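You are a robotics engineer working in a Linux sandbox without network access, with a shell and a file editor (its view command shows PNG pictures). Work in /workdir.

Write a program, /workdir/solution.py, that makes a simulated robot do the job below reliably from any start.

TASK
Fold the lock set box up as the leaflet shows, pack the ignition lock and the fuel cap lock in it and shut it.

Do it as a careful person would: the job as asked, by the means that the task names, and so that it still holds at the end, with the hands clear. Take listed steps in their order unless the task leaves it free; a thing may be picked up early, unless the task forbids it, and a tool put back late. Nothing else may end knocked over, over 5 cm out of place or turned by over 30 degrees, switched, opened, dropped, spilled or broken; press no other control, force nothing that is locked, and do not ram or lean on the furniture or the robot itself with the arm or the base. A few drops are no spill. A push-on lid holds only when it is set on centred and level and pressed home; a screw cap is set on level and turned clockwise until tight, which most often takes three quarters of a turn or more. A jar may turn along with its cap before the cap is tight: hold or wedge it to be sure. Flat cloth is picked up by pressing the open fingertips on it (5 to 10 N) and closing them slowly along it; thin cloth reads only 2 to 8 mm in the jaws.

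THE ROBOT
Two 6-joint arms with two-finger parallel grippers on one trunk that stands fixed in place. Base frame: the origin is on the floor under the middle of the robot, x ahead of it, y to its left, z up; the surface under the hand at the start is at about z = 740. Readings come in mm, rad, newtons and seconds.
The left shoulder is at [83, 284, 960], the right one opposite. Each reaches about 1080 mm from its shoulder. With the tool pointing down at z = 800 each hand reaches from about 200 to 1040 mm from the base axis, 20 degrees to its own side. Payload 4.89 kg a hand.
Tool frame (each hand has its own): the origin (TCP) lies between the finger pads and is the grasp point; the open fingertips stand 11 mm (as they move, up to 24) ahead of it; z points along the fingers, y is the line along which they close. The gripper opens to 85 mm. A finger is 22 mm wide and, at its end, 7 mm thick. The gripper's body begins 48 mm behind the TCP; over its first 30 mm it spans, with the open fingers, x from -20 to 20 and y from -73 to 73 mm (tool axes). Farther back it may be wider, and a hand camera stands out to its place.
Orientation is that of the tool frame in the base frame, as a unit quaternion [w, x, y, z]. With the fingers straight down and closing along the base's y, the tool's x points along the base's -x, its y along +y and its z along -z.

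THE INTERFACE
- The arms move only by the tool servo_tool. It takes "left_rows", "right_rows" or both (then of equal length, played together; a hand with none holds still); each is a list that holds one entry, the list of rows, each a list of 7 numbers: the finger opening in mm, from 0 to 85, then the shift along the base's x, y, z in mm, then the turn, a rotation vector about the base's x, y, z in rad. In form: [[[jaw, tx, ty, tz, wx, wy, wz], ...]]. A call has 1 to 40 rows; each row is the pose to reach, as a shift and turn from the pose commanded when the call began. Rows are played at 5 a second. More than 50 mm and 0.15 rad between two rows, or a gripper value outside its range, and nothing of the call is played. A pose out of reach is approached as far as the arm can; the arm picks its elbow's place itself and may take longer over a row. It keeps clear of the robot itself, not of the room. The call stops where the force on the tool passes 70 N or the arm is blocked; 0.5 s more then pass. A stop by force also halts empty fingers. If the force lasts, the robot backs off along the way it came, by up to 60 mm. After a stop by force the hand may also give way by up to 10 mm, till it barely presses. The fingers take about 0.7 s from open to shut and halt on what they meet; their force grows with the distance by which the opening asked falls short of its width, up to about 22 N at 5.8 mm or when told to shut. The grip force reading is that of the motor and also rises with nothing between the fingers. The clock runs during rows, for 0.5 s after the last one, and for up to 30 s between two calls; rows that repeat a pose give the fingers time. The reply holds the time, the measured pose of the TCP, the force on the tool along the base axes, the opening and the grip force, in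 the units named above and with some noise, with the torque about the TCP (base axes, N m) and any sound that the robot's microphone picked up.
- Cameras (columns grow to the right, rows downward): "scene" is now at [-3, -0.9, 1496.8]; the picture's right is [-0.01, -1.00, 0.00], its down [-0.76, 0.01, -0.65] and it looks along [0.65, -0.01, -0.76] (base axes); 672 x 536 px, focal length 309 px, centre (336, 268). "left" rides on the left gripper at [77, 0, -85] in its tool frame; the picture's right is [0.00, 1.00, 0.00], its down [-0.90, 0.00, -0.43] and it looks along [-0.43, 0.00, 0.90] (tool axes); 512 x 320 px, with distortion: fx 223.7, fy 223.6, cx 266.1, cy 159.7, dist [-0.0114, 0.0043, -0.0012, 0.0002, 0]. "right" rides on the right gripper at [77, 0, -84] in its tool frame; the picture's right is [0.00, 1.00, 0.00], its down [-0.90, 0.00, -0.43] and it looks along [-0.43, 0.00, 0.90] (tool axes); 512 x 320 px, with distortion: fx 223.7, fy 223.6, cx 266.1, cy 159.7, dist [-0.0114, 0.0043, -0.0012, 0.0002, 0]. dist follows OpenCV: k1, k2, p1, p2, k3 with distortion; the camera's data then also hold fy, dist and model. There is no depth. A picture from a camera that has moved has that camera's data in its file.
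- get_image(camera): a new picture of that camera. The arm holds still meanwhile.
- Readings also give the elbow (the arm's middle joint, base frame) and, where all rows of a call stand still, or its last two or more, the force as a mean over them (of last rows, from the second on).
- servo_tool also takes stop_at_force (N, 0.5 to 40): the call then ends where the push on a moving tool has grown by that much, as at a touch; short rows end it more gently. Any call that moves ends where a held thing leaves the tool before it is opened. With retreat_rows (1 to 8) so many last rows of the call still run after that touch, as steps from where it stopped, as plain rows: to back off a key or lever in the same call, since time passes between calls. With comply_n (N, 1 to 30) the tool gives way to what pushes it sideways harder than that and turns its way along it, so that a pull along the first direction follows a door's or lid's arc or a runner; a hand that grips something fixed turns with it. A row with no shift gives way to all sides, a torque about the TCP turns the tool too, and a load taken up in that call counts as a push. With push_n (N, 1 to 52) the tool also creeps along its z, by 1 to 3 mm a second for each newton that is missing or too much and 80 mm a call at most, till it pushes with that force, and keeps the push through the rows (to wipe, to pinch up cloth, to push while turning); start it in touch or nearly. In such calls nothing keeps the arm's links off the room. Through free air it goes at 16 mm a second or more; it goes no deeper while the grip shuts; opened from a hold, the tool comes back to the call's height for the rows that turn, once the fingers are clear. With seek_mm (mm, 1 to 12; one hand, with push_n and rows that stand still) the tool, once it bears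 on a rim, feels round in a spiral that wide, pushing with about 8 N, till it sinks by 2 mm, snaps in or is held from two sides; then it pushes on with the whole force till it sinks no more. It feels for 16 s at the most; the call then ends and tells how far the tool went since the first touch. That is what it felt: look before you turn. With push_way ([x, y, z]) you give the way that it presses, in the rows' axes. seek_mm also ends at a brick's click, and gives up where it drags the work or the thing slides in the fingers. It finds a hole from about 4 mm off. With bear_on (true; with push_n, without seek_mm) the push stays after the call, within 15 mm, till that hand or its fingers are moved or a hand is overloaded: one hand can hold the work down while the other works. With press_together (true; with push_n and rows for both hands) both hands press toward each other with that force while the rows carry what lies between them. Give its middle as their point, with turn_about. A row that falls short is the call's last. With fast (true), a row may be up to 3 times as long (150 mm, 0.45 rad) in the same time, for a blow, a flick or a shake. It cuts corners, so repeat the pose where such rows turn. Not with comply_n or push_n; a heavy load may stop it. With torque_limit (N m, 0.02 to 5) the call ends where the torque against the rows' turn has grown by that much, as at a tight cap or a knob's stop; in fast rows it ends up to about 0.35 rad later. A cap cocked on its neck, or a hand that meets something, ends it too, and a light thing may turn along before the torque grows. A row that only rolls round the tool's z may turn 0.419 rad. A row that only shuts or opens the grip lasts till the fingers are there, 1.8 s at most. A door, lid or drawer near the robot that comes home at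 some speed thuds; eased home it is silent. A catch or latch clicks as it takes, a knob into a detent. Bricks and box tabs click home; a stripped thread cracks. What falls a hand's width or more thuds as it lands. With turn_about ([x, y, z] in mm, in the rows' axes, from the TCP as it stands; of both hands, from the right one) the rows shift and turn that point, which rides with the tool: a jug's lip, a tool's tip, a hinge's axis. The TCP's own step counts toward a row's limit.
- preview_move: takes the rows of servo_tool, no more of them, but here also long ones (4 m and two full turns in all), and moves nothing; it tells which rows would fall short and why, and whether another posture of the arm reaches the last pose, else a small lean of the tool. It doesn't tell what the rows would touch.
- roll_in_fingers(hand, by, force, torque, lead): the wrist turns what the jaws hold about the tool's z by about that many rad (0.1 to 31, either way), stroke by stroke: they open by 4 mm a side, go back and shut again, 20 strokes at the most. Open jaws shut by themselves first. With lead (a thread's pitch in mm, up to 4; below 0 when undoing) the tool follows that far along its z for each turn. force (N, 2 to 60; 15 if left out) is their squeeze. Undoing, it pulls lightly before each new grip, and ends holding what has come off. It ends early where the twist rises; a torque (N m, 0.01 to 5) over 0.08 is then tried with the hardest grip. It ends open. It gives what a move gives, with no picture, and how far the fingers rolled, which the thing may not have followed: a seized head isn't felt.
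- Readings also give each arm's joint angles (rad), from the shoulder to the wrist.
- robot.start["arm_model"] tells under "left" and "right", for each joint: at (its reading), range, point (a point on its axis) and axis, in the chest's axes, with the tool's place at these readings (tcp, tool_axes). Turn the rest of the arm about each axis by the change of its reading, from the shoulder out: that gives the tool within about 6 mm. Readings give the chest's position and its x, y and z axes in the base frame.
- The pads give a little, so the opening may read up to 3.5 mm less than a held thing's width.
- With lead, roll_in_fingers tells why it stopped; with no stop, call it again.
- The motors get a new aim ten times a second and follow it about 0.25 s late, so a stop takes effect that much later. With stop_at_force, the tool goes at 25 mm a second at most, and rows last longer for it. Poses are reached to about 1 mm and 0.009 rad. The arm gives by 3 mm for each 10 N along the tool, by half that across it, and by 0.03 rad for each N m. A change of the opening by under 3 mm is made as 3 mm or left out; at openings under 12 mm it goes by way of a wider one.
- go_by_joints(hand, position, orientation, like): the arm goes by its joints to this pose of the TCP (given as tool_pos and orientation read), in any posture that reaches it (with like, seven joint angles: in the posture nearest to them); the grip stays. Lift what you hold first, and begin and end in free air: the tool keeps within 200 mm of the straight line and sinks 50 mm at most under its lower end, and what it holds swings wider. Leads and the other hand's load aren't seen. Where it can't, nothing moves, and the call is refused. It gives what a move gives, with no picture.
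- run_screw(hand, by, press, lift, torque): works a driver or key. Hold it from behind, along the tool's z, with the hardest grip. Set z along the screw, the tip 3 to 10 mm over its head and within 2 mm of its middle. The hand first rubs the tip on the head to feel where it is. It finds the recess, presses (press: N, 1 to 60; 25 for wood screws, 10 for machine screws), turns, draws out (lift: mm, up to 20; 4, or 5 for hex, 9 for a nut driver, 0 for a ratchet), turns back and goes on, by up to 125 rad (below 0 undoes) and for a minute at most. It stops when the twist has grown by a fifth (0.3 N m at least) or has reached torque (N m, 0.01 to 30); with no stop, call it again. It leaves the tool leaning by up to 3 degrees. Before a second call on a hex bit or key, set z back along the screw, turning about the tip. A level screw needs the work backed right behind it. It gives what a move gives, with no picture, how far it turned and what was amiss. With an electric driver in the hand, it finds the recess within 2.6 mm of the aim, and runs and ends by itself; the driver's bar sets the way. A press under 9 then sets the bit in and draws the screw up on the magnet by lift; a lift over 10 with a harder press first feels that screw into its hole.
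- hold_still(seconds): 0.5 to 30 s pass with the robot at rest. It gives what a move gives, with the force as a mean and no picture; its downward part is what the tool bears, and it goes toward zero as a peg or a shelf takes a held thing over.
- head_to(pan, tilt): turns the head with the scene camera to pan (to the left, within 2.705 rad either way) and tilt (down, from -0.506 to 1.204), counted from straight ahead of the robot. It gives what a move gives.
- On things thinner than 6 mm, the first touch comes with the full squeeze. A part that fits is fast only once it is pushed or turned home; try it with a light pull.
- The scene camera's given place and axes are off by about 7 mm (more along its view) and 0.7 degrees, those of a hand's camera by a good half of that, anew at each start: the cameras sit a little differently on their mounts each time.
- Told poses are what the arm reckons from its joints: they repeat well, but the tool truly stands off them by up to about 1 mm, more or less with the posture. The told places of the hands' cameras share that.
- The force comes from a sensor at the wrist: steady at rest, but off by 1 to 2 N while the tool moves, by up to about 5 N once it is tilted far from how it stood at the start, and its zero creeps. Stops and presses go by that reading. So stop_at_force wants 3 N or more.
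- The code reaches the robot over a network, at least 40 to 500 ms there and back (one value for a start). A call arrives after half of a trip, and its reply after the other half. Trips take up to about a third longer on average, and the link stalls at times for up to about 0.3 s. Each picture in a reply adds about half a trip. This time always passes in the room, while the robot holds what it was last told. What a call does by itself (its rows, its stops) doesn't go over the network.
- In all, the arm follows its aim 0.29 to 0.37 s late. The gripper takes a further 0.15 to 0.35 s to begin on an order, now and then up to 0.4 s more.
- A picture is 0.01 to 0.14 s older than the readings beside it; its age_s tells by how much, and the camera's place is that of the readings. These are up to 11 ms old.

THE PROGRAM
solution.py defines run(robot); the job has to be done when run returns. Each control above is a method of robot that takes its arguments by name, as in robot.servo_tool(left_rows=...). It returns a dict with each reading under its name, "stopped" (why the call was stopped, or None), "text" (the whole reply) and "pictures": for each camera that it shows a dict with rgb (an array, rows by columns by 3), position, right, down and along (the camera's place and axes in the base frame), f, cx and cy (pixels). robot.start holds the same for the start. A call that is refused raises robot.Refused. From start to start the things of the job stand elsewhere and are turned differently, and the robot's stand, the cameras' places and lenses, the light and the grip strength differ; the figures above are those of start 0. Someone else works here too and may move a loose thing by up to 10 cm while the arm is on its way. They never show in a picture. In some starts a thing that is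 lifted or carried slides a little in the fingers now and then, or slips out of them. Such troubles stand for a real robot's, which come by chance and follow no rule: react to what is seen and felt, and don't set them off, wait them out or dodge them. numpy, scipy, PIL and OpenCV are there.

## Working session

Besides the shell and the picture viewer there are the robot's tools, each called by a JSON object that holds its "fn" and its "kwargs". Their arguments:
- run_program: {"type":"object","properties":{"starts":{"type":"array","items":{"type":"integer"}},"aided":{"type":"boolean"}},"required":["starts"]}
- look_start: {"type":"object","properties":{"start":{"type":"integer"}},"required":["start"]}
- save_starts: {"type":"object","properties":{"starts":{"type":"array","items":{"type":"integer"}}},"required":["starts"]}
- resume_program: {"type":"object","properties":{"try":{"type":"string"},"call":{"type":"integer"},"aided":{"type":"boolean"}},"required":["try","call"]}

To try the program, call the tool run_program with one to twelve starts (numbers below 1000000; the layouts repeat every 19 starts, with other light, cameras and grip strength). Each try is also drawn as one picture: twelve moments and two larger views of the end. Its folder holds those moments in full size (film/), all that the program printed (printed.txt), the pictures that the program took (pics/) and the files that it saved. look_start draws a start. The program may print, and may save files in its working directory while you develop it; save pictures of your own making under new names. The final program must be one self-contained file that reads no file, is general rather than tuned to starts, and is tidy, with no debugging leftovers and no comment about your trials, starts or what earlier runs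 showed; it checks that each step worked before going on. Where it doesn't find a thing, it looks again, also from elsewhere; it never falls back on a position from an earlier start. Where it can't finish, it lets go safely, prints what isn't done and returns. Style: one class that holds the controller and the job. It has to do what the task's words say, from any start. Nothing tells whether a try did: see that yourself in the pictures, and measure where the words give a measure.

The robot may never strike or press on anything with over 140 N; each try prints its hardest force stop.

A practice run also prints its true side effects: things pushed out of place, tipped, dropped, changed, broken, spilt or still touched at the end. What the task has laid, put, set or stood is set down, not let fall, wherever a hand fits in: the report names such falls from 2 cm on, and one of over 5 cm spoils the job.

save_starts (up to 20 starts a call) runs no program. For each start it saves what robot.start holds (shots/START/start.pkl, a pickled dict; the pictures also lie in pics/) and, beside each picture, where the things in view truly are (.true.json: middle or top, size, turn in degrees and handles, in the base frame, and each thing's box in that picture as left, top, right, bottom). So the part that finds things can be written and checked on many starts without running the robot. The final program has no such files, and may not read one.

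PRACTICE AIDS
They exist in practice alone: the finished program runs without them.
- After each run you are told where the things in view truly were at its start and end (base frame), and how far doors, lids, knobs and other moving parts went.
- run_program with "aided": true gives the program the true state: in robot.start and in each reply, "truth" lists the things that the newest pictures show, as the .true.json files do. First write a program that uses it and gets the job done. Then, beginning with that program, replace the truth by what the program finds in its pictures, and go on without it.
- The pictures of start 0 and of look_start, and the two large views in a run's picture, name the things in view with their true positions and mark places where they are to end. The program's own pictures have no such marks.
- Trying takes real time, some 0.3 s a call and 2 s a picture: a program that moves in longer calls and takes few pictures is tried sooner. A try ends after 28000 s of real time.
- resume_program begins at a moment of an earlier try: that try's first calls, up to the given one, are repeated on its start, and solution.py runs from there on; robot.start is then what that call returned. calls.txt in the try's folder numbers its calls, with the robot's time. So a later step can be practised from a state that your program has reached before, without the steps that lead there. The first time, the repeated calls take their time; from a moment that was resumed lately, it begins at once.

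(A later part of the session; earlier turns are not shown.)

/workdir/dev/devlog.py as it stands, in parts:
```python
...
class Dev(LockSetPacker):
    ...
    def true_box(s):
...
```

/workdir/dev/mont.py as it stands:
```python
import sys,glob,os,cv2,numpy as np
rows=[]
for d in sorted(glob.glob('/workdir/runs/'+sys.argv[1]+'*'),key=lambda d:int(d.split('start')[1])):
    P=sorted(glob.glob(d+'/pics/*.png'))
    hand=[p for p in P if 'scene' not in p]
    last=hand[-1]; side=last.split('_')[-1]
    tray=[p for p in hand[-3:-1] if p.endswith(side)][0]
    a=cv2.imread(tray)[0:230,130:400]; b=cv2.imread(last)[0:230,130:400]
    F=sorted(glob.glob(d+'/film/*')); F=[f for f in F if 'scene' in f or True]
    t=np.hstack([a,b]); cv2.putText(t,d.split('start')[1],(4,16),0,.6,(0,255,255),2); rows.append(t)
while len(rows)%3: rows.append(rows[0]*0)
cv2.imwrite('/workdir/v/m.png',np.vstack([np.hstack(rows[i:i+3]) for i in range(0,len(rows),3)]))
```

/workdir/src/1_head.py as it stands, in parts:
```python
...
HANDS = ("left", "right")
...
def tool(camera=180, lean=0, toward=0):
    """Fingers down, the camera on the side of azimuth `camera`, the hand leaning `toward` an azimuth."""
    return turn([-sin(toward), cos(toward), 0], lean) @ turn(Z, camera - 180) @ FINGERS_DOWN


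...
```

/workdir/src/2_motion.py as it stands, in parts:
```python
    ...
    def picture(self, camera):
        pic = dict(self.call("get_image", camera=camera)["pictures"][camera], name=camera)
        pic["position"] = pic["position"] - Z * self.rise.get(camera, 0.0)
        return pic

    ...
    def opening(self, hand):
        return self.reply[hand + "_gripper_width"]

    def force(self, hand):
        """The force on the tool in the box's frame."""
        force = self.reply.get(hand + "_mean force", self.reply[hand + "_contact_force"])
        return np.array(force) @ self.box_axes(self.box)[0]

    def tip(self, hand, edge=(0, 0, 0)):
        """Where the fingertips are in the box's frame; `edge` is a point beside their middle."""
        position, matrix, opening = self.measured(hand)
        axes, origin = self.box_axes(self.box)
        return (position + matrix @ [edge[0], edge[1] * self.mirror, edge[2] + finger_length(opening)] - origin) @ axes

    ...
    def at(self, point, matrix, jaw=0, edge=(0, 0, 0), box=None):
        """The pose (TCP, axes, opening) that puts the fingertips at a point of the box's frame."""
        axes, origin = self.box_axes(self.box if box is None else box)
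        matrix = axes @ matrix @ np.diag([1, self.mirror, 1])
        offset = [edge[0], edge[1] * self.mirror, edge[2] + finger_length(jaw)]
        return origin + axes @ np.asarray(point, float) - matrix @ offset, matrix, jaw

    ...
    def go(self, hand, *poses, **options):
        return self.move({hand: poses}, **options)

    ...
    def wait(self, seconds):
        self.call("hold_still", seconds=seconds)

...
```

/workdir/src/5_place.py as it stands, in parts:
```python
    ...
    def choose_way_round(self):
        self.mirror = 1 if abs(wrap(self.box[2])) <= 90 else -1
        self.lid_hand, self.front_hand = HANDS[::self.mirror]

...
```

{"fn": "run_program", "kwargs": {"starts": [601298,735021,617813,600619,670351,769399,274472,267920,675414,630405,822308,802498]}}

```text
start 601298: the program ran to its end; ended at 750 s after 279 calls; force stops 0; side effects: none; picture: runs/054_start601298/film.png
truly, at the start (base frame, mm): lock set box middle [702.0, 6.0, 741.0], turned 27.0 degrees; ignition lock middle [724.0, -413.0, 757.0], turned 21.0 degrees; lock set box inside top [701.0, 8.0, 743.0], turned 27.0 degrees; fuel cap lock middle [917.0, 188.0, 756.0], turned -107.0 degrees; lock set box left front ear middle [642.0, -131.0, 741.0], turned to -0.0 degrees (shut 90.0, open 0.0); lock set box left side middle [599.0, -46.0, 741.0], turned to 0.0 degrees (shut 90.0, open 0.0); lock set box inner wall middle [769.0, -125.0, 741.0], turned to -0.0 degrees (shut 90.0, open 0.0); lock set box wall top middle [757.0, -101.0, 741.0], turned to -0.0 degrees (shut 90.0, open 0.0); lock set box front wall middle [745.0, -77.0, 741.0], turned to -0.0 degrees (shut 90.0, open 0.0); lock set box left back ear middle [557.0, 37.0,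 741.0], turned to 0.0 degrees (shut 90.0, open 0.0)
truly, at the end (base frame, mm): lock set box middle [712.0, -67.0, 741.0], turned 0.0 degrees; ignition lock middle [681.0, -64.0, 760.0], turned 50.0 degrees; lock set box inside top [712.0, -65.0, 743.0], turned 0.0 degrees; fuel cap lock middle [755.0, -63.0, 759.0], turned -107.0 degrees
truly, parts that move: lock set box left front ear turns from 90 (shut) to 0 (open) degrees: -0 at the start, -14.3 to 143.2 on the way, 89.6 at the end; lock set box left side turns from 90 (shut) to 0 (open) degrees: 0 at the start, 0 to 141.4 on the way, 89.4 at the end; lock set box inner wall turns from 90 (shut) to 0 (open) degrees: -0 at the start, -0.1 to 121.5 on the way, 90.2 at the end; lock set box wall top turns from 90 (shut) to 0 (open) degrees: -0 at the start, -0 to 90.8 on the way, 89 at the end; lock set box front wall turns from 90 (shut) to 0 (open) degrees: -0 at the start, -0 to 90.7 on the way, 89.4 at the end; lock set box left back ear turns from 90 (shut) to 0 (open) degrees: 0 at the start, -14.3 to 144.4 on the way, 89.4 at the end; lock set box right lid wing turns from 90 (shut) to 0 (open) degrees: 0 at the start, 0 to 159.3 on the way, 95.1 at the end; lock set box lid turns from 90 (shut) to 0 (open) degrees: -0 at the start, -0.2 to 93.4 on the way, 93.4 at the end
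The box is folded, both locks are in it and its lid is shut.

start 735021: the program ran to its end; ended at 656 s after 289 calls; force stops 0; side effects: none; picture: runs/054_start735021/film.png
truly, at the start (base frame, mm): lock set box middle [723.0, 126.0, 741.0], turned 171.0 degrees; ignition lock middle [542.0, -135.0, 757.0], turned 62.0 degrees; lock set box inside top [723.0, 125.0, 743.0], turned 171.0 degrees; fuel cap lock middle [822.0, 399.0, 756.0], turned 33.0 degrees; lock set box right lid wing middle [591.0, -39.0, 741.0], turned to 0.0 degrees (shut 90.0, open 0.0); lock set box lid flap middle [682.0, -135.0, 741.0], turned to 0.0 degrees (shut 90.0, open 0.0); lock set box lid middle [695.0, -53.0, 741.0], turned to -0.0 degrees (shut 90.0, open 0.0); lock set box right back ear middle [595.0, 53.0, 741.0], turned to 0.0 degrees (shut 90.0, open 0.0); lock set box back wall middle [709.0, 34.0, 741.0], turned to -0.0 degrees (shut 90.0, open 0.0); lock set box inner wall middle [746.0, 272.0, 741.0], turned to 0.0 degrees (shut 90.0, open 0.0); lock set box right front ear middle [624.0, 238.0, 741.0], turned to -0.0 degrees (shut 90.0, open 0.0); lock set box wall top middle [742.0, 246.0, 741.0], turned to -0.0 degrees (shut 90.0, open 0.0); lock set box left lid wing middle [798.0, -72.0, 741.0], turned to 0.0 degrees (shut 90.0, open 0.0); lock set box front wall middle [738.0, 219.0, 741.0], turned to -0.0 degrees (shut 90.0, open 0.0); lock set box right side middle [609.0, 144.0, 741.0], turned to 0.0 degrees (shut 90.0, open 0.0); lock set box left back ear middle [823.0, 17.0, 741.0], turned to 0.0 degrees (shut 90.0, open 0.0)
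truly, at the end (base frame, mm): lock set box middle [613.0, 70.0, 741.0], turned 180.0 degrees
truly, parts that move: lock set box right lid wing turns from 90 (shut) to 0 (open) degrees: 0 at the start, 0 to 158.8 on the way, 94.7 at the end; lock set box lid flap turns from 90 (shut) to 0 (open) degrees: 0 at the start, 0 to 110.8 on the way, 86.7 at the end; lock set box lid turns from 90 (shut) to 0 (open) degrees: -0 at the start, -0.2 to 93.2 on the way, 93.2 at the end; lock set box right back ear turns from 90 (shut) to 0 (open) degrees: 0 at the start, -18.4 to 144 on the way, 89.5 at the end; lock set box back wall turns from 90 (shut) to 0 (open) degrees: -0 at the start, -1.1 to 90.5 on the way, 88.5 at the end; lock set box inner wall turns from 90 (shut) to 0 (open) degrees: 0 at the start, -0.1 to 122 on the way, 87.3 at the end; lock set box right front ear turns from 90 (shut) to 0 (open) degrees: -0 at the start, -18.4 to 144.9 on the way, 89.6 at the end; lock set box wall top turns from 90 (shut) to 0 (open) degrees: -0 at the start, -0 to 93.5 on the way, 91.8 at the end
The box is folded, both locks are in it and its lid is shut.

start 617813: the program ran to its end; ended at 689 s after 267 calls; force stops 0; side effects: none; picture: runs/054_start617813/film.png
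truly, at the start (base frame, mm): lock set box middle [712.0, -3.0, 741.0], turned -124.0 degrees; ignition lock middle [821.0, -410.0, 757.0], turned 44.0 degrees; lock set box inside top [713.0, -4.0, 743.0], turned -124.0 degrees; fuel cap lock middle [859.0, 348.0, 756.0], turned -99.0 degrees; lock set box left front ear middle [697.0, 145.0, 741.0], turned to -0.0 degrees (shut 90.0, open 0.0); lock set box left side middle [776.0, 93.0, 741.0], turned to 0.0 degrees (shut 90.0, open 0.0); lock set box right back ear middle [725.0, -151.0, 741.0], turned to 0.0 degrees (shut 90.0, open 0.0); lock set box right side middle [648.0, -100.0, 741.0], turned to 0.0 degrees (shut 90.0, open 0.0); lock set box inner wall middle [589.0, 78.0, 741.0], turned to 0.0 degrees (shut 90.0, open 0.0); lock set box wall top middle [611.0, 63.0, 741.0], turned to -0.0 degrees (shut 90.0, open 0.0); lock set box front wall middle [634.0, 48.0, 741.0], turned to -0.0 degrees (shut 90.0, open 0.0); lock set box right front ear middle [569.0, -47.0, 741.0], turned to -0.0 degrees (shut 90.0, open 0.0); lock set box right lid wing middle [807.0, -193.0, 741.0], turned to 0.0 degrees (shut 90.0, open 0.0); lock set box left back ear middle [853.0, 42.0, 741.0], turned to 0.0 degrees (shut 90.0, open 0.0); lock set box back wall middle [790.0, -55.0, 741.0], turned to -0.0 degrees (shut 90.0, open 0.0)
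truly, at the end (base frame, mm): lock set box middle [710.0, 66.0, 741.0], turned -179.0 degrees
truly, parts that move: lock set box left front ear turns from 90 (shut) to 0 (open) degrees: -0 at the start, -14.4 to 145.3 on the way, 89.6 at the end; lock set box left side turns from 90 (shut) to 0 (open) degrees: 0 at the start, -0.1 to 141.5 on the way, 89.5 at the end; lock set box right back ear turns from 90 (shut) to 0 (open) degrees: 0 at the start, -18.3 to 146 on the way, 89.4 at the end; lock set box right side turns from 90 (shut) to 0 (open) degrees: 0 at the start, -0.1 to 142.6 on the way, 89.5 at the end; lock set box inner wall turns from 90 (shut) to 0 (open) degrees: 0 at the start, -0.1 to 122.2 on the way, 90.3 at the end; lock set box wall top turns from 90 (shut) to 0 (open) degrees: -0 at the start, -0 to 90.5 on the way, 88.8 at the end; lock set box front wall turns from 90 (shut) to 0 (open) degrees: -0 at the start, -0 to 90.6 on the way, 89.4 at the end; lock set box right front ear turns from 90 (shut) to 0 (open) degrees: -0 at the start, -18.3 to 147.8 on the way, 89.6 at the end
The box is folded, both locks are in it and its lid is shut.

start 600619: the program ran to its end; ended at 725 s after 313 calls; force stops 0; side effects: none; picture: runs/054_start600619/film.png
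truly, at the start (base frame, mm): lock set box middle [705.0, -117.0, 741.0], turned 148.0 degrees; ignition lock middle [736.0, -414.0, 757.0], turned -36.0 degrees; lock set box inside top [704.0, -119.0, 743.0], turned 148.0 degrees; fuel cap lock middle [779.0, 209.0, 756.0], turned 71.0 degrees; lock set box lid flap middle [566.0, -343.0, 741.0], turned to 0.0 degrees (shut 90.0, open 0.0); lock set box lid middle [610.0, -272.0, 741.0], turned to -0.0 degrees (shut 90.0, open 0.0); lock set box right lid wing middle [519.0, -220.0, 741.0], turned to 0.0 degrees (shut 90.0, open 0.0); lock set box left lid wing middle [698.0, -329.0, 741.0], turned to 0.0 degrees (shut 90.0, open 0.0); lock set box back wall middle [656.0, -197.0, 741.0], turned to -0.0 degrees (shut 90.0, open 0.0); lock set box right back ear middle [558.0, -136.0, 741.0], turned to 0.0 degrees (shut 90.0, open 0.0); lock set box right front ear middle [656.0, 24.0, 741.0], turned to -0.0 degrees (shut 90.0, open 0.0); lock set box left back ear middle [755.0, -257.0, 741.0], turned to 0.0 degrees (shut 90.0, open 0.0); lock set box right side middle [606.0, -57.0, 741.0], turned to 0.0 degrees (shut 90.0, open 0.0); lock set box inner wall middle [782.0, 8.0, 741.0], turned to -0.0 degrees (shut 90.0, open 0.0); lock set box wall top middle [768.0, -15.0, 741.0], turned to -0.0 degrees (shut 90.0, open 0.0); lock set box front wall middle [753.0, -38.0, 741.0], turned to -0.0 degrees (shut 90.0, open 0.0)
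truly, at the end (base frame, mm): 
truly, parts that move: lock set box lid flap turns from 90 (shut) to 0 (open) degrees: 0 at the start, 0 to 105.2 on the way, 87.1 at the end; lock set box lid turns from 90 (shut) to 0 (open) degrees: -0 at the start, -0.2 to 92.8 on the way, 92.8 at the end; lock set box right lid wing turns from 90 (shut) to 0 (open) degrees: 0 at the start, 0 to 158.2 on the way, 94.4 at the end; lock set box left lid wing turns from 90 (shut) to 0 (open) degrees: 0 at the start, 0 to 160.4 on the way, 95.7 at the end; lock set box back wall turns from 90 (shut) to 0 (open) degrees: -0 at the start, -0.8 to 90.5 on the way, 88.5 at the end; lock set box right back ear turns from 90 (shut) to 0 (open) degrees: 0 at the start, -18.2 to 145 on the way, 89.5 at the end; lock set box right front ear turns from 90 (shut) to 0 (open) degrees: -0 at the start, -18.2 to 143.3 on the way, 89.6 at the end; lock set box left back ear turns from 90 (shut) to 0 (open) degrees: 0 at the start, -14 to 145.6 on the way, 89.5 at the end
The box is folded, both locks are in it and its lid is shut.

start 670351: the program ran to its end; ended at 711 s after 292 calls; force stops 0; side effects: none; picture: runs/054_start670351/film.png
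truly, at the start (base frame, mm): lock set box middle [650.0, -9.0, 741.0], turned -35.0 degrees; ignition lock middle [658.0, -343.0, 757.0], turned -42.0 degrees; lock set box inside top [651.0, -7.0, 743.0], turned -35.0 degrees; fuel cap lock middle [565.0, 228.0, 756.0], turned -18.0 degrees; lock set box right front ear middle [691.0, -153.0, 741.0], turned to -0.0 degrees (shut 90.0, open 0.0); lock set box inner wall middle [566.0, -130.0, 741.0], turned to 0.0 degrees (shut 90.0, open 0.0); lock set box wall top middle [581.0, -108.0, 741.0], turned to -0.0 degrees (shut 90.0, open 0.0); lock set box left lid wing middle [669.0, 202.0, 741.0], turned to 0.0 degrees (shut 90.0, open 0.0); lock set box front wall middle [597.0, -86.0, 741.0], turned to -0.0 degrees (shut 90.0, open 0.0); lock set box left back ear middle [608.0, 133.0, 741.0], turned to 0.0 degrees (shut 90.0, open 0.0); lock set box right side middle [745.0, -75.0, 741.0], turned to 0.0 degrees (shut 90.0, open 0.0); lock set box lid middle [753.0, 140.0, 741.0], turned to -0.0 degrees (shut 90.0, open 0.0); lock set box left side middle [555.0, 57.0, 741.0], turned to 0.0 degrees (shut 90.0, open 0.0); lock set box lid flap middle [801.0, 209.0, 741.0], turned to 0.0 degrees (shut 90.0, open 0.0); lock set box back wall middle [703.0, 68.0, 741.0], turned to -0.0 degrees (shut 90.0, open 0.0); lock set box left front ear middle [501.0, -21.0, 741.0], turned to -0.0 degrees (shut 90.0, open 0.0)
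truly, at the end (base frame, mm): lock set box middle [612.0, -49.0, 741.0], turned 0.0 degrees; ignition lock middle [579.0, -47.0, 760.0], turned 49.0 degrees; lock set box inside top [612.0, -47.0, 743.0], turned 0.0 degrees; fuel cap lock middle [659.0, -49.0, 759.0], turned -18.0 degrees
truly, parts that move: lock set box right front ear turns from 90 (shut) to 0 (open) degrees: -0 at the start, -14.5 to 143.3 on the way, 89.6 at the end; lock set box inner wall turns from 90 (shut) to 0 (open) degrees: 0 at the start, -0.3 to 122.9 on the way, 88.5 at the end; lock set box wall top turns from 90 (shut) to 0 (open) degrees: -0 at the start, -0 to 92.2 on the way, 90.6 at the end; lock set box left lid wing turns from 90 (shut) to 0 (open) degrees: 0 at the start, 0 to 159.3 on the way, 95.1 at the end; lock set box front wall turns from 90 (shut) to 0 (open) degrees: -0 at the start, -0 to 90.6 on the way, 89.4 at the end; lock set box left back ear turns from 90 (shut) to 0 (open) degrees: 0 at the start, -19.6 to 148.1 on the way, 89.5 at the end; lock set box right side turns from 90 (shut) to 0 (open) degrees: 0 at the start, 0 to 141.5 on the way, 89.3 at the end; lock set box lid turns from 90 (shut) to 0 (open) degrees: -0 at the start, -0.2 to 91.7 on the way, 91.7 at the end
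The box is folded, both locks are in it and its lid is shut.

start 769399: the program ran to its end; ended at 664 s after 297 calls; force stops 0; side effects: none; picture: runs/054_start769399/film.png
truly, at the start (base frame, mm): lock set box middle [788.0, -20.0, 741.0], turned 134.0 degrees; ignition lock middle [646.0, -370.0, 757.0], turned -46.0 degrees; lock set box inside top [787.0, -21.0, 743.0], turned 134.0 degrees; fuel cap lock middle [718.0, 238.0, 756.0], turned -120.0 degrees; lock set box left lid wing middle [730.0, -224.0, 741.0], turned to 0.0 degrees (shut 90.0, open 0.0); lock set box lid flap middle [599.0, -205.0, 741.0], turned to 0.0 degrees (shut 90.0, open 0.0); lock set box lid middle [659.0, -147.0, 741.0], turned to -0.0 degrees (shut 90.0, open 0.0); lock set box left back ear middle [803.0, -167.0, 741.0], turned to 0.0 degrees (shut 90.0, open 0.0); lock set box back wall middle [722.0, -85.0, 741.0], turned to -0.0 degrees (shut 90.0, open 0.0); lock set box right side middle [707.0, 63.0, 741.0], turned to 0.0 degrees (shut 90.0, open 0.0); lock set box right lid wing middle [583.0, -74.0, 741.0], turned to 0.0 degrees (shut 90.0, open 0.0); lock set box right front ear middle [775.0, 129.0, 741.0], turned to -0.0 degrees (shut 90.0, open 0.0); lock set box right back ear middle [641.0, -3.0, 741.0], turned to 0.0 degrees (shut 90.0, open 0.0); lock set box left side middle [869.0, -102.0, 741.0], turned to 0.0 degrees (shut 90.0, open 0.0); lock set box front wall middle [855.0, 45.0, 741.0], turned to -0.0 degrees (shut 90.0, open 0.0)
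truly, at the end (base frame, mm): lock set box middle [717.0, 70.0, 741.0], turned 179.0 degrees
truly, parts that move: lock set box left lid wing turns from 90 (shut) to 0 (open) degrees: 0 at the start, 0 to 158.8 on the way, 94.7 at the end; lock set box lid flap turns from 90 (shut) to 0 (open) degrees: 0 at the start, 0 to 107.7 on the way, 85.6 at the end; lock set box lid turns from 90 (shut) to 0 (open) degrees: -0 at the start, -0.1 to 94.1 on the way, 94.1 at the end; lock set box left back ear turns from 90 (shut) to 0 (open) degrees: 0 at the start, -14.6 to 145.7 on the way, 89.4 at the end; lock set box back wall turns from 90 (shut) to 0 (open) degrees: -0 at the start, -0.9 to 90.5 on the way, 87.5 at the end; lock set box right side turns from 90 (shut) to 0 (open) degrees: 0 at the start, 0 to 142.5 on the way, 90.4 at the end; lock set box right lid wing turns from 90 (shut) to 0 (open) degrees: 0 at the start, 0 to 159.3 on the way, 95 at the end; lock set box right front ear turns from 90 (shut) to 0 (open) degrees: -0 at the start, -18 to 143.4 on the way, 89.6 at the end
The box is folded, both locks are in it and its lid is shut.

start 274472: the program ran to its end; ended at 677 s after 287 calls; force stops 0; side effects: none; picture: runs/054_start274472/film.png
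truly, at the start (base frame, mm): lock set box middle [728.0, -39.0, 741.0], turned -137.0 degrees; ignition lock middle [964.0, -363.0, 757.0], turned -179.0 degrees; lock set box inside top [730.0, -40.0, 743.0], turned -137.0 degrees; fuel cap lock middle [812.0, 322.0, 756.0], turned -117.0 degrees; lock set box inner wall middle [627.0, 69.0, 741.0], turned to 0.0 degrees (shut 90.0, open 0.0); lock set box right lid wing middle [778.0, -245.0, 741.0], turned to 0.0 degrees (shut 90.0, open 0.0); lock set box left front ear middle [748.0, 109.0, 741.0], turned to -0.0 degrees (shut 90.0, open 0.0); lock set box wall top middle [646.0, 49.0, 741.0], turned to -0.0 degrees (shut 90.0, open 0.0); lock set box right back ear middle [707.0, -186.0, 741.0], turned to 0.0 degrees (shut 90.0, open 0.0); lock set box front wall middle [665.0, 29.0, 741.0], turned to -0.0 degrees (shut 90.0, open 0.0); lock set box right side middle [644.0, -118.0, 741.0], turned to 0.0 degrees (shut 90.0, open 0.0); lock set box lid middle [852.0, -171.0, 741.0], turned to -0.0 degrees (shut 90.0, open 0.0); lock set box left side middle [813.0, 40.0, 741.0], turned to 0.0 degrees (shut 90.0, open 0.0); lock set box lid flap middle [909.0, -232.0, 741.0], turned to 0.0 degrees (shut 90.0, open 0.0); lock set box back wall middle [792.0, -107.0, 741.0], turned to -0.0 degrees (shut 90.0, open 0.0); lock set box right front ear middle [579.0, -49.0, 741.0], turned to -0.0 degrees (shut 90.0, open 0.0)
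truly, at the end (base frame, mm): lock set box middle [712.0, 69.0, 741.0], turned -180.0 degrees
truly, parts that move: lock set box inner wall turns from 90 (shut) to 0 (open) degrees: 0 at the start, -0.2 to 124.4 on the way, 91.5 at the end; lock set box right lid wing turns from 90 (shut) to 0 (open) degrees: 0 at the start, 0 to 158.3 on the way, 94.4 at the end; lock set box left front ear turns from 90 (shut) to 0 (open) degrees: -0 at the start, -16.8 to 145.1 on the way, 89.6 at the end; lock set box wall top turns from 90 (shut) to 0 (open) degrees: -0 at the start, -0 to 89 on the way, 87.7 at the end; lock set box right back ear turns from 90 (shut) to 0 (open) degrees: 0 at the start, -17.2 to 145.7 on the way, 89.5 at the end; lock set box front wall turns from 90 (shut) to 0 (open) degrees: -0 at the start, -0 to 90.7 on the way, 89.4 at the end; lock set box right side turns from 90 (shut) to 0 (open) degrees: 0 at the start, 0 to 142.2 on the way, 89.5 at the end; lock set box lid turns from 90 (shut) to 0 (open) degrees: -0 at the start, -0.2 to 92.4 on the way, 92.4 at the end
The ignition lock has slipped out of the fingers and has to be picked up again.
The box is folded, both locks are in it and its lid is shut.

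start 267920: the program ran to its end; ended at 675 s after 294 calls; force stops 0; side effects: none; picture: runs/054_start267920/film.png
truly, at the start (base frame, mm): lock set box middle [601.0, -63.0, 741.0], turned -109.0 degrees; ignition lock middle [723.0, -364.0, 757.0], turned -163.0 degrees; lock set box inside top [603.0, -64.0, 743.0], turned -109.0 degrees; fuel cap lock middle [694.0, 106.0, 756.0], turned -8.0 degrees; lock set box left front ear middle [550.0, 77.0, 741.0], turned to -0.0 degrees (shut 90.0, open 0.0); lock set box left side middle [640.0, 46.0, 741.0], turned to 0.0 degrees (shut 90.0, open 0.0); lock set box front wall middle [513.0, -33.0, 741.0], turned to -0.0 degrees (shut 90.0, open 0.0); lock set box wall top middle [487.0, -23.0, 741.0], turned to -0.0 degrees (shut 90.0, open 0.0); lock set box right back ear middle [650.0, -203.0, 741.0], turned to 0.0 degrees (shut 90.0, open 0.0); lock set box inner wall middle [462.0, -14.0, 741.0], turned to -0.0 degrees (shut 90.0, open 0.0); lock set box right side middle [563.0, -173.0, 741.0], turned to 0.0 degrees (shut 90.0, open 0.0); lock set box right lid wing middle [740.0, -224.0, 741.0], turned to 0.0 degrees (shut 90.0, open 0.0); lock set box left back ear middle [727.0, 15.0, 741.0], turned to 0.0 degrees (shut 90.0, open 0.0); lock set box right front ear middle [473.0, -141.0, 741.0], turned to -0.0 degrees (shut 90.0, open 0.0); lock set box back wall middle [689.0, -94.0, 741.0], turned to -0.0 degrees (shut 90.0, open 0.0); lock set box left lid wing middle [810.0, -26.0, 741.0], turned to 0.0 degrees (shut 90.0, open 0.0)
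truly, at the end (base frame, mm): 
truly, parts that move: lock set box left front ear turns from 90 (shut) to 0 (open) degrees: -0 at the start, -16.9 to 145.1 on the way, 89.6 at the end; lock set box left side turns from 90 (shut) to 0 (open) degrees: 0 at the start, -0.1 to 142.1 on the way, 89.4 at the end; lock set box front wall turns from 90 (shut) to 0 (open) degrees: -0 at the start, -0 to 90.7 on the way, 89.4 at the end; lock set box wall top turns from 90 (shut) to 0 (open) degrees: -0 at the start, -0 to 93.3 on the way, 91.5 at the end; lock set box right back ear turns from 90 (shut) to 0 (open) degrees: 0 at the start, -20.5 to 147.7 on the way, 89.5 at the end; lock set box inner wall turns from 90 (shut) to 0 (open) degrees: -0 at the start, -0 to 122.5 on the way, 87.6 at the end; lock set box right side turns from 90 (shut) to 0 (open) degrees: 0 at the start, -0.2 to 143.4 on the way, 90.3 at the end; lock set box right lid wing turns from 90 (shut) to 0 (open) degrees: 0 at the start, 0 to 159 on the way, 94.9 at the end
The box is folded, both locks are in it and its lid is shut.

start 675414: the program ran to its end; ended at 672 s after 283 calls; force stops 0; side effects: none; picture: runs/054_start675414/film.png
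truly, at the start (base frame, mm): lock set box middle [700.0, -41.0, 741.0], turned 20.0 degrees; ignition lock middle [820.0, -387.0, 757.0], turned -136.0 degrees; lock set box inside top [699.0, -40.0, 743.0], turned 20.0 degrees; fuel cap lock middle [705.0, 270.0, 756.0], turned 114.0 degrees; lock set box lid flap middle [612.0, 208.0, 741.0], turned to 0.0 degrees (shut 90.0, open 0.0); lock set box right lid wing middle [737.0, 167.0, 741.0], turned to 0.0 degrees (shut 90.0, open 0.0); lock set box lid middle [639.0, 130.0, 741.0], turned to -0.0 degrees (shut 90.0, open 0.0); lock set box right back ear middle [778.0, 85.0, 741.0], turned to 0.0 degrees (shut 90.0, open 0.0); lock set box back wall middle [669.0, 47.0, 741.0], turned to -0.0 degrees (shut 90.0, open 0.0); lock set box left lid wing middle [539.0, 97.0, 741.0], turned to 0.0 degrees (shut 90.0, open 0.0); lock set box left back ear middle [560.0, 8.0, 741.0], turned to 0.0 degrees (shut 90.0, open 0.0); lock set box right side middle [809.0, -3.0, 741.0], turned to 0.0 degrees (shut 90.0, open 0.0); lock set box left front ear middle [623.0, -169.0, 741.0], turned to -0.0 degrees (shut 90.0, open 0.0); lock set box left side middle [591.0, -80.0, 741.0], turned to 0.0 degrees (shut 90.0, open 0.0); lock set box inner wall middle [749.0, -180.0, 741.0], turned to 0.0 degrees (shut 90.0, open 0.0); lock set box wall top middle [740.0, -155.0, 741.0], turned to -0.0 degrees (shut 90.0, open 0.0)
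truly, at the end (base frame, mm): lock set box middle [661.0, -71.0, 741.0], turned 0.0 degrees; ignition lock middle [630.0, -65.0, 760.0], turned -130.0 degrees; lock set box inside top [661.0, -70.0, 743.0], turned 0.0 degrees; fuel cap lock middle [707.0, -68.0, 759.0], turned 119.0 degrees
truly, parts that move: lock set box lid flap turns from 90 (shut) to 0 (open) degrees: 0 at the start, 0 to 107.4 on the way, 85.4 at the end; lock set box right lid wing turns from 90 (shut) to 0 (open) degrees: 0 at the start, 0 to 158.7 on the way, 94.2 at the end; lock set box lid turns from 90 (shut) to 0 (open) degrees: -0 at the start, -0.3 to 94.3 on the way, 94.3 at the end; lock set box right back ear turns from 90 (shut) to 0 (open) degrees: 0 at the start, -14.6 to 143.7 on the way, 89.4 at the end; lock set box back wall turns from 90 (shut) to 0 (open) degrees: -0 at the start, -1.2 to 90.5 on the way, 87.6 at the end; lock set box left lid wing turns from 90 (shut) to 0 (open) degrees: 0 at the start, 0 to 158.7 on the way, 94.4 at the end; lock set box left back ear turns from 90 (shut) to 0 (open) degrees: 0 at the start, -18 to 146 on the way, 89.5 at the end; lock set box right side turns from 90 (shut) to 0 (open) degrees: 0 at the start, 0 to 141.5 on the way, 89.5 at the end
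The box is folded, both locks are in it and its lid is shut.

start 630405: the program ran to its end; ended at 606 s after 267 calls; force stops 0; side effects: none; picture: runs/054_start630405/film.png
truly, at the start (base frame, mm): lock set box middle [634.0, 33.0, 741.0], turned -155.0 degrees; ignition lock middle [613.0, -323.0, 757.0], turned -116.0 degrees; lock set box inside top [634.0, 31.0, 743.0], turned -155.0 degrees; fuel cap lock middle [769.0, 421.0, 756.0], turned -151.0 degrees; lock set box inner wall middle [571.0, 166.0, 741.0], turned to 0.0 degrees (shut 90.0, open 0.0); lock set box wall top middle [582.0, 142.0, 741.0], turned to -0.0 degrees (shut 90.0, open 0.0); lock set box right lid wing middle [617.0, -179.0, 741.0], turned to 0.0 degrees (shut 90.0, open 0.0); lock set box left front ear middle [698.0, 168.0, 741.0], turned to -0.0 degrees (shut 90.0, open 0.0); lock set box front wall middle [594.0, 117.0, 741.0], turned to -0.0 degrees (shut 90.0, open 0.0); lock set box right back ear middle [568.0, -100.0, 741.0], turned to 0.0 degrees (shut 90.0, open 0.0); lock set box lid middle [711.0, -132.0, 741.0], turned to -0.0 degrees (shut 90.0, open 0.0); lock set box lid flap middle [746.0, -207.0, 741.0], turned to 0.0 degrees (shut 90.0, open 0.0); lock set box back wall middle [673.0, -52.0, 741.0], turned to -0.0 degrees (shut 90.0, open 0.0); lock set box right front ear middle [489.0, 69.0, 741.0], turned to -0.0 degrees (shut 90.0, open 0.0); lock set box right side middle [529.0, -17.0, 741.0], turned to 0.0 degrees (shut 90.0, open 0.0); lock set box left side middle [738.0, 82.0, 741.0], turned to 0.0 degrees (shut 90.0, open 0.0)
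truly, at the end (base frame, mm): 
truly, parts that move: lock set box inner wall turns from 90 (shut) to 0 (open) degrees: 0 at the start, -0.3 to 124.9 on the way, 88.6 at the end; lock set box wall top turns from 90 (shut) to 0 (open) degrees: -0 at the start, -0 to 92.3 on the way, 90.6 at the end; lock set box right lid wing turns from 90 (shut) to 0 (open) degrees: 0 at the start, 0 to 158.9 on the way, 94.6 at the end; lock set box left front ear turns from 90 (shut) to 0 (open) degrees: -0 at the start, -16.4 to 147 on the way, 89.6 at the end; lock set box front wall turns from 90 (shut) to 0 (open) degrees: -0 at the start, -0 to 90.7 on the way, 89.4 at the end; lock set box right back ear turns from 90 (shut) to 0 (open) degrees: 0 at the start, -18.1 to 144.7 on the way, 89.4 at the end; lock set box lid turns from 90 (shut) to 0 (open) degrees: -0 at the start, -0.3 to 93.1 on the way, 93.1 at the end; lock set box lid flap turns from 90 (shut) to 0 (open) degrees: 0 at the start, 0 to 107.7 on the way, 86.6 at the end
The box is folded, both locks are in it and its lid is shut.

start 822308: the program ran to its end; ended at 818 s after 296 calls; force stops 0; side effects: none; picture: runs/054_start822308/film.png
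truly, at the start (base frame, mm): lock set box middle [797.0, 0.0, 741.0], turned -20.0 degrees; ignition lock middle [836.0, -291.0, 757.0], turned -60.0 degrees; lock set box inside top [798.0, 1.0, 743.0], turned -20.0 degrees; fuel cap lock middle [777.0, 355.0, 756.0], turned -130.0 degrees; lock set box left back ear middle [721.0, 127.0, 741.0], turned to 0.0 degrees (shut 90.0, open 0.0); lock set box left lid wing middle [763.0, 209.0, 741.0], turned to 0.0 degrees (shut 90.0, open 0.0); lock set box left side middle [689.0, 40.0, 741.0], turned to 0.0 degrees (shut 90.0, open 0.0); lock set box left front ear middle [656.0, -49.0, 741.0], turned to -0.0 degrees (shut 90.0, open 0.0); lock set box inner wall middle [746.0, -139.0, 741.0], turned to -0.0 degrees (shut 90.0, open 0.0); lock set box lid middle [860.0, 170.0, 741.0], turned to -0.0 degrees (shut 90.0, open 0.0); lock set box back wall middle [830.0, 87.0, 741.0], turned to -0.0 degrees (shut 90.0, open 0.0); lock set box wall top middle [756.0, -113.0, 741.0], turned to -0.0 degrees (shut 90.0, open 0.0); lock set box front wall middle [765.0, -88.0, 741.0], turned to -0.0 degrees (shut 90.0, open 0.0); lock set box lid flap middle [889.0, 248.0, 741.0], turned to 0.0 degrees (shut 90.0, open 0.0)
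truly, at the end (base frame, mm): lock set box middle [713.0, -28.0, 741.0], turned 0.0 degrees; ignition lock middle [682.0, -23.0, 760.0], turned 49.0 degrees; lock set box inside top [713.0, -27.0, 743.0], turned 0.0 degrees; fuel cap lock middle [759.0, -25.0, 759.0], turned -129.0 degrees
truly, parts that move: lock set box left back ear turns from 90 (shut) to 0 (open) degrees: 0 at the start, -18.8 to 144.6 on the way, 89.4 at the end; lock set box left lid wing turns from 90 (shut) to 0 (open) degrees: 0 at the start, 0 to 158.5 on the way, 94 at the end; lock set box left side turns from 90 (shut) to 0 (open) degrees: 0 at the start, 0 to 142.8 on the way, 90.3 at the end; lock set box left front ear turns from 90 (shut) to 0 (open) degrees: -0 at the start, -18.9 to 146.1 on the way, 89.6 at the end; lock set box inner wall turns from 90 (shut) to 0 (open) degrees: -0 at the start, -0.2 to 122.7 on the way, 89.9 at the end; lock set box lid turns from 90 (shut) to 0 (open) degrees: -0 at the start, -0.2 to 93.7 on the way, 93.7 at the end; lock set box back wall turns from 90 (shut) to 0 (open) degrees: -0 at the start, -0.9 to 90.5 on the way, 87.5 at the end; lock set box wall top turns from 90 (shut) to 0 (open) degrees: -0 at the start, -0 to 91.1 on the way, 89.2 at the end
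The box is folded, both locks are in it and its lid is shut.

start 802498: the program ran to its end; ended at 830 s after 325 calls; force stops 0; side effects: none; picture: runs/054_start802498/film.png
truly, at the start (base frame, mm): lock set box middle [763.0, 45.0, 741.0], turned 9.0 degrees; ignition lock middle [590.0, -308.0, 757.0], turned 62.0 degrees; lock set box inside top [762.0, 46.0, 743.0], turned 9.0 degrees; fuel cap lock middle [820.0, 360.0, 756.0], turned -113.0 degrees; lock set box lid flap middle [722.0, 306.0, 741.0], turned to 0.0 degrees (shut 90.0, open 0.0); lock set box left lid wing middle [631.0, 211.0, 741.0], turned to 0.0 degrees (shut 90.0, open 0.0); lock set box lid middle [735.0, 224.0, 741.0], turned to -0.0 degrees (shut 90.0, open 0.0); lock set box inner wall middle [785.0, -101.0, 741.0], turned to -0.0 degrees (shut 90.0, open 0.0); lock set box wall top middle [781.0, -75.0, 741.0], turned to -0.0 degrees (shut 90.0, open 0.0); lock set box left front ear middle [663.0, -67.0, 741.0], turned to -0.0 degrees (shut 90.0, open 0.0); lock set box right lid wing middle [838.0, 243.0, 741.0], turned to 0.0 degrees (shut 90.0, open 0.0); lock set box front wall middle [777.0, -48.0, 741.0], turned to -0.0 degrees (shut 90.0, open 0.0); lock set box left back ear middle [634.0, 119.0, 741.0], turned to 0.0 degrees (shut 90.0, open 0.0); lock set box back wall middle [748.0, 137.0, 741.0], turned to -0.0 degrees (shut 90.0, open 0.0); lock set box right back ear middle [862.0, 154.0, 741.0], turned to 0.0 degrees (shut 90.0, open 0.0); lock set box right front ear middle [891.0, -31.0, 741.0], turned to -0.0 degrees (shut 90.0, open 0.0)
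truly, at the end (base frame, mm): lock set box middle [662.0, -68.0, 741.0], turned 1.0 degrees; ignition lock middle [632.0, -65.0, 760.0], turned 50.0 degrees; lock set box inside top [662.0, -66.0, 743.0], turned 1.0 degrees; fuel cap lock middle [709.0, -66.0, 759.0], turned -114.0 degrees
truly, parts that move: lock set box lid flap turns from 90 (shut) to 0 (open) degrees: 0 at the start, 0 to 109.7 on the way, 88.2 at the end; lock set box left lid wing turns from 90 (shut) to 0 (open) degrees: 0 at the start, 0 to 157.7 on the way, 94.1 at the end; lock set box lid turns from 90 (shut) to 0 (open) degrees: -0 at the start, -0.3 to 92 on the way, 92 at the end; lock set box inner wall turns from 90 (shut) to 0 (open) degrees: -0 at the start, -0.1 to 123.4 on the way, 92.8 at the end; lock set box wall top turns from 90 (shut) to 0 (open) degrees: -0 at the start, -0 to 86.7 on the way, 86.3 at the end; lock set box left front ear turns from 90 (shut) to 0 (open) degrees: -0 at the start, -18.6 to 144 on the way, 89.6 at the end; lock set box right lid wing turns from 90 (shut) to 0 (open) degrees: 0 at the start, 0 to 161 on the way, 96 at the end; lock set box front wall turns from 90 (shut) to 0 (open) degrees: -0 at the start, -0 to 90.7 on the way, 89.4 at the end
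The box is folded, both locks are in it and its lid is shut.
```

```bash
cd /workdir && python3 dev/mont.py 054 && cp solution.py dev/final_v3.py
```

```text
(no output)
```

View /workdir/v/m.png

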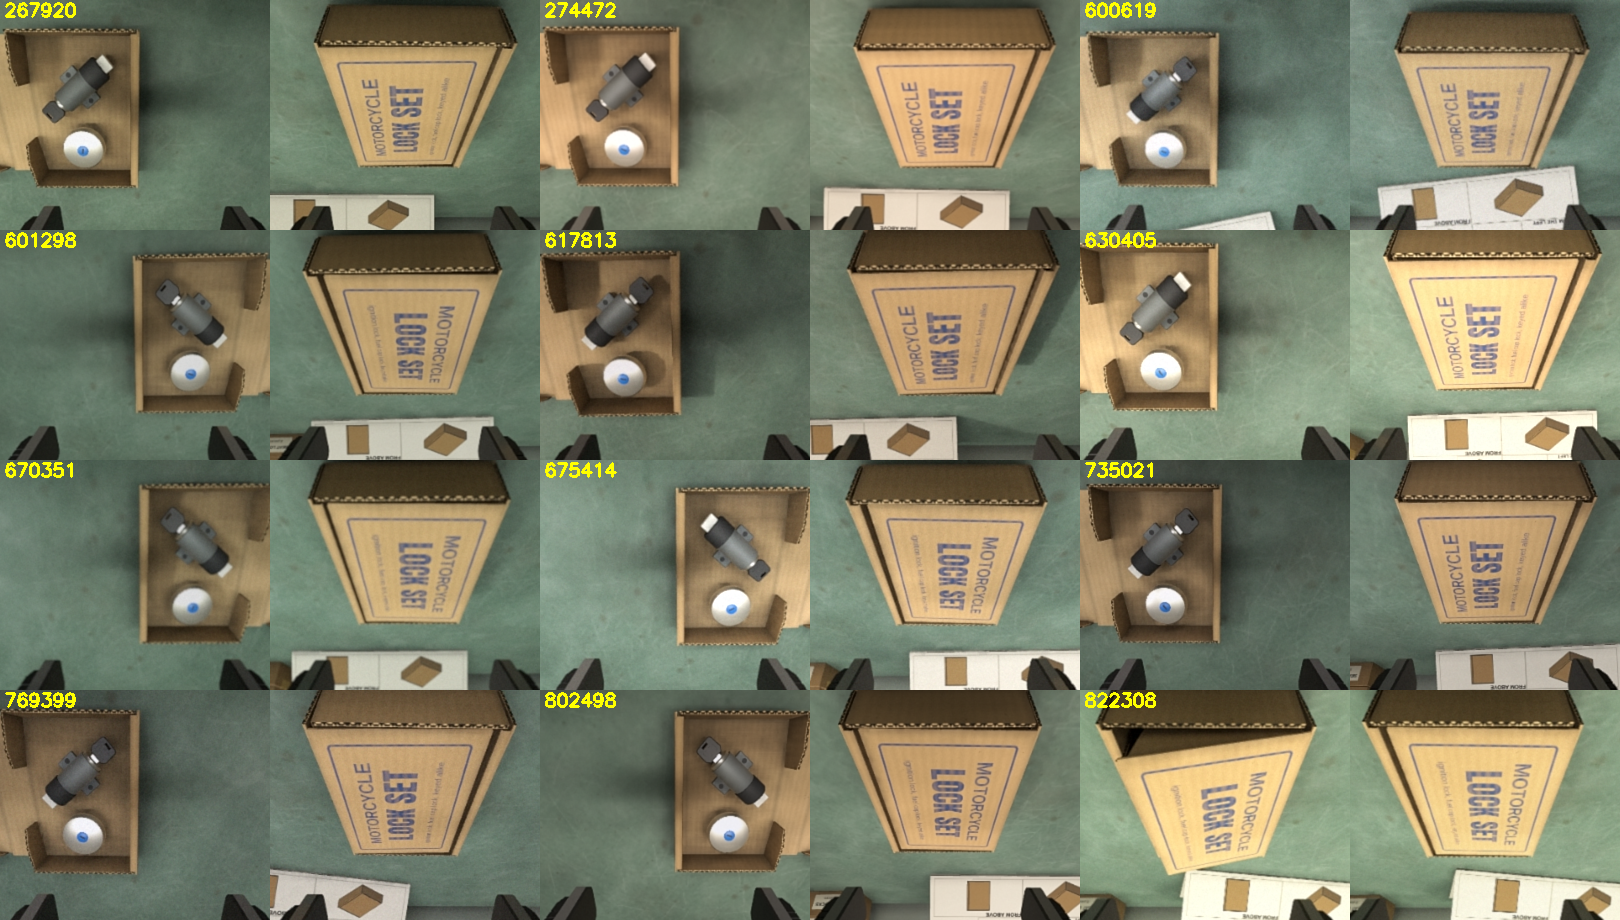

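```bash
cd /workdir && ls runs/054_start822308/pics | grep png | tail -8; ls runs/054_start822308/film; tail -75 runs/054_start822308/calls.txt | awk '{printf "%s %s %s | ", $1,$2,$4}'; python3 - <<'E'
import cv2,glob,numpy as np
P=sorted(glob.glob('/workdir/runs/054_start822308/pics/*.png'))[-4:]
ims=[cv2.resize(cv2.imread(p),(768,480)) for p in P]
cv2.imwrite('/workdir/v/a.png',np.vstack([np.hstack(ims[:2]),np.hstack(ims[2:])]))
E
```

```text
261_scene.png
264_left.png
266_left.png
278_left.png
279_right.png
314_right.png
317_right.png
342_right.png
00_0s.png
01_43s.png
02_65s.png
03_104s.png
04_141s.png
05_213s.png
06_268s.png
07_372s.png
08_469s.png
09_604s.png
10_710s.png
11_818s.png
222 610.8 get_image | 223 613.5 servo_tool | 224 614.1 get_image | 225 616.1 servo_tool | 226 619.4 servo_tool | 227 622.0 servo_tool | 228 623.5 hold_still | 229 628.6 servo_tool | 230 633.3 servo_tool | 231 635.5 servo_tool | 232 637.2 servo_tool | 233 638.7 servo_tool | 234 643.0 servo_tool | 235 643.6 get_image | 236 644.3 get_image | 237 647.6 servo_tool | 238 649.9 servo_tool | 239 652.7 servo_tool | 240 654.6 servo_tool | 241 658.8 servo_tool | 242 662.9 hold_still | 243 665.6 servo_tool | 244 667.5 servo_tool | 245 669.0 servo_tool | 246 673.8 servo_tool | 247 675.4 servo_tool | 248 681.6 servo_tool | 249 685.7 servo_tool | 250 689.6 servo_tool | 251 692.3 servo_tool | 252 698.1 servo_tool | 253 700.4 servo_tool | 254 704.6 servo_tool | 255 708.5 servo_tool | 256 709.9 servo_tool | 257 711.4 servo_tool | 258 713.4 servo_tool | 259 714.8 servo_tool | 260 716.1 servo_tool | 261 717.6 servo_tool | 262 719.2 servo_tool | 263 720.2 servo_tool | 264 726.3 hold_still | 265 728.6 servo_tool | 266 730.3 servo_tool | 267 734.1 servo_tool | 268 738.4 servo_tool | 269 738.9 get_image | 270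 740.7 servo_tool | 271 743.6 servo_tool | 272 744.2 get_image | 273 747.6 servo_tool | 274 749.9 servo_tool | 275 755.1 servo_tool | 276 759.2 servo_tool | 277 765.8 servo_tool | 278 768.5 servo_tool | 279 773.2 servo_tool | 280 775.5 servo_tool | 281 779.7 servo_tool | 282 783.8 servo_tool | 283 785.1 servo_tool | 284 786.6 servo_tool | 285 788.2 servo_tool | 286 789.5 servo_tool | 287 791.1 servo_tool | 288 792.6 servo_tool | 289 795.1 servo_tool | 290 801.2 hold_still | 291 803.5 servo_tool | 292 805.3 servo_tool | 293 809.4 servo_tool | 294 813.7 servo_tool | 295 814.3 get_image | 296 818.2 servo_tool | 
```

View /workdir/v/a.png

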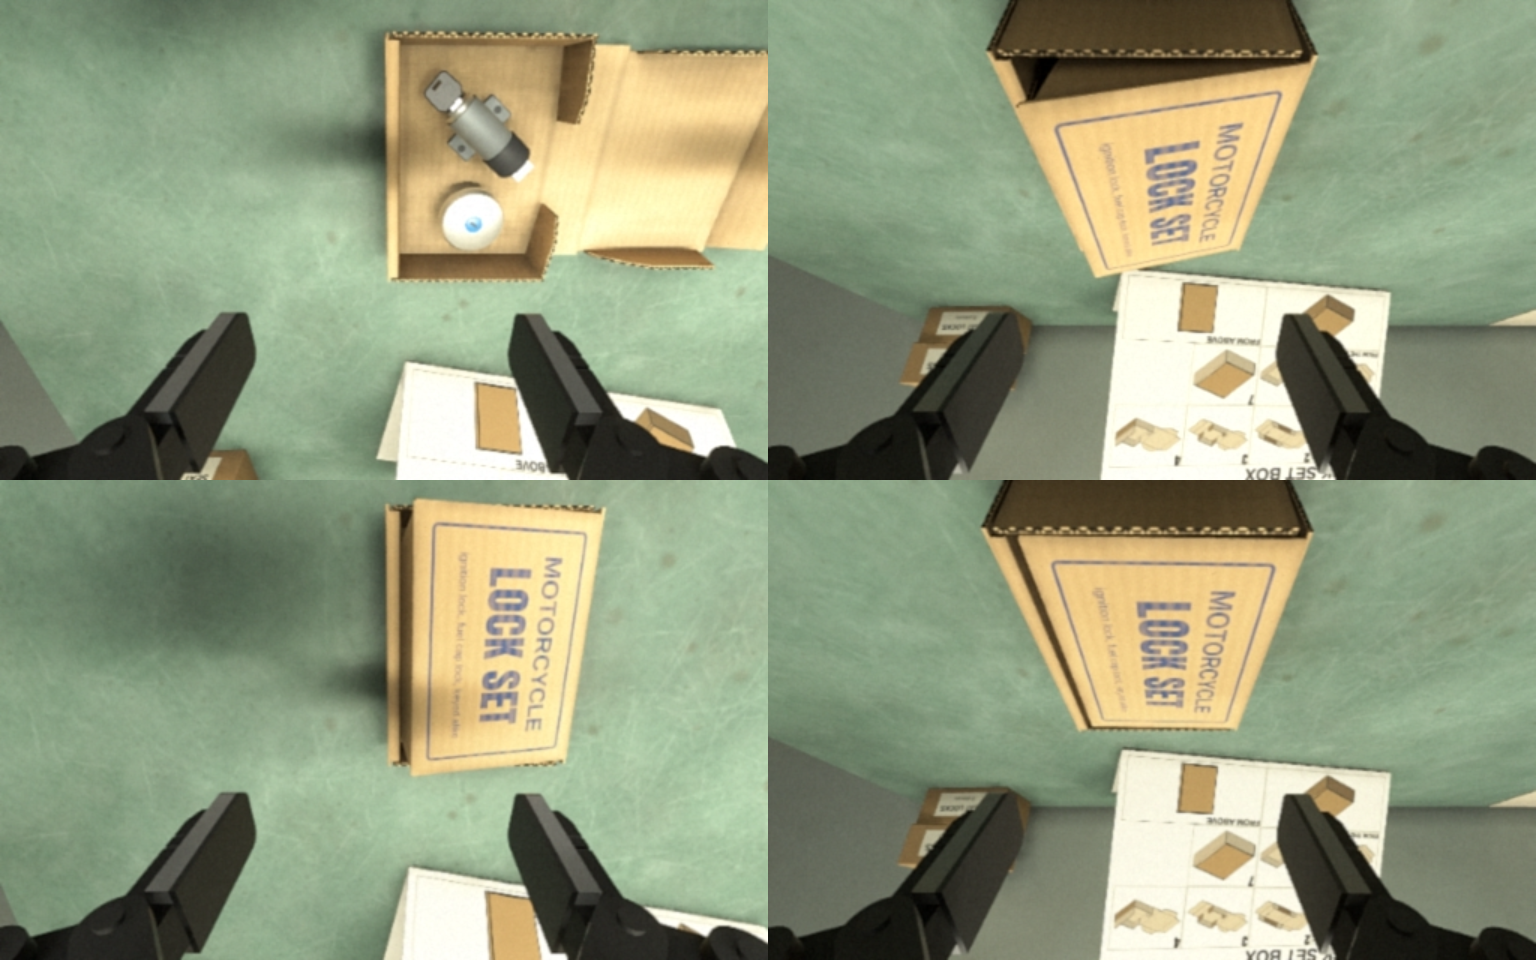

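```bash
cd /workdir && cat > dev/exp.py <<'E'

def run(robot):
    s=Dev(robot)
    log(robot.start['text'][:900])
    s.picture('scene'); s.box=s.true_box(); s.choose_way_round()
    for h in HANDS: s.aim[h]=s.aim[h][:2]+(85 if s.opening(h)>40 else 0,)
    s.wait(0.5)
    def astride(angle, gap=0):
        return s.at((0, 70 + gap, 41), tool(180, 0.943 * (187.3 - angle), 90), 85, edge=(0, 42.5, 0))
    for a in range(169,184):
        s.go(s.lid_hand, astride(a)); s.picture('scene')
        log(a, s.tip(s.lid_hand,(0,-42.5,0)), {k[13:]:v['now'] for k,v in s.truth.items() if 'now' in v and ('lid' in k or 'back' in k)})
        if s.force(s.lid_hand)[2]>40: break
E
./mk dev/exp.py
```

```text
1376 solution.py
```

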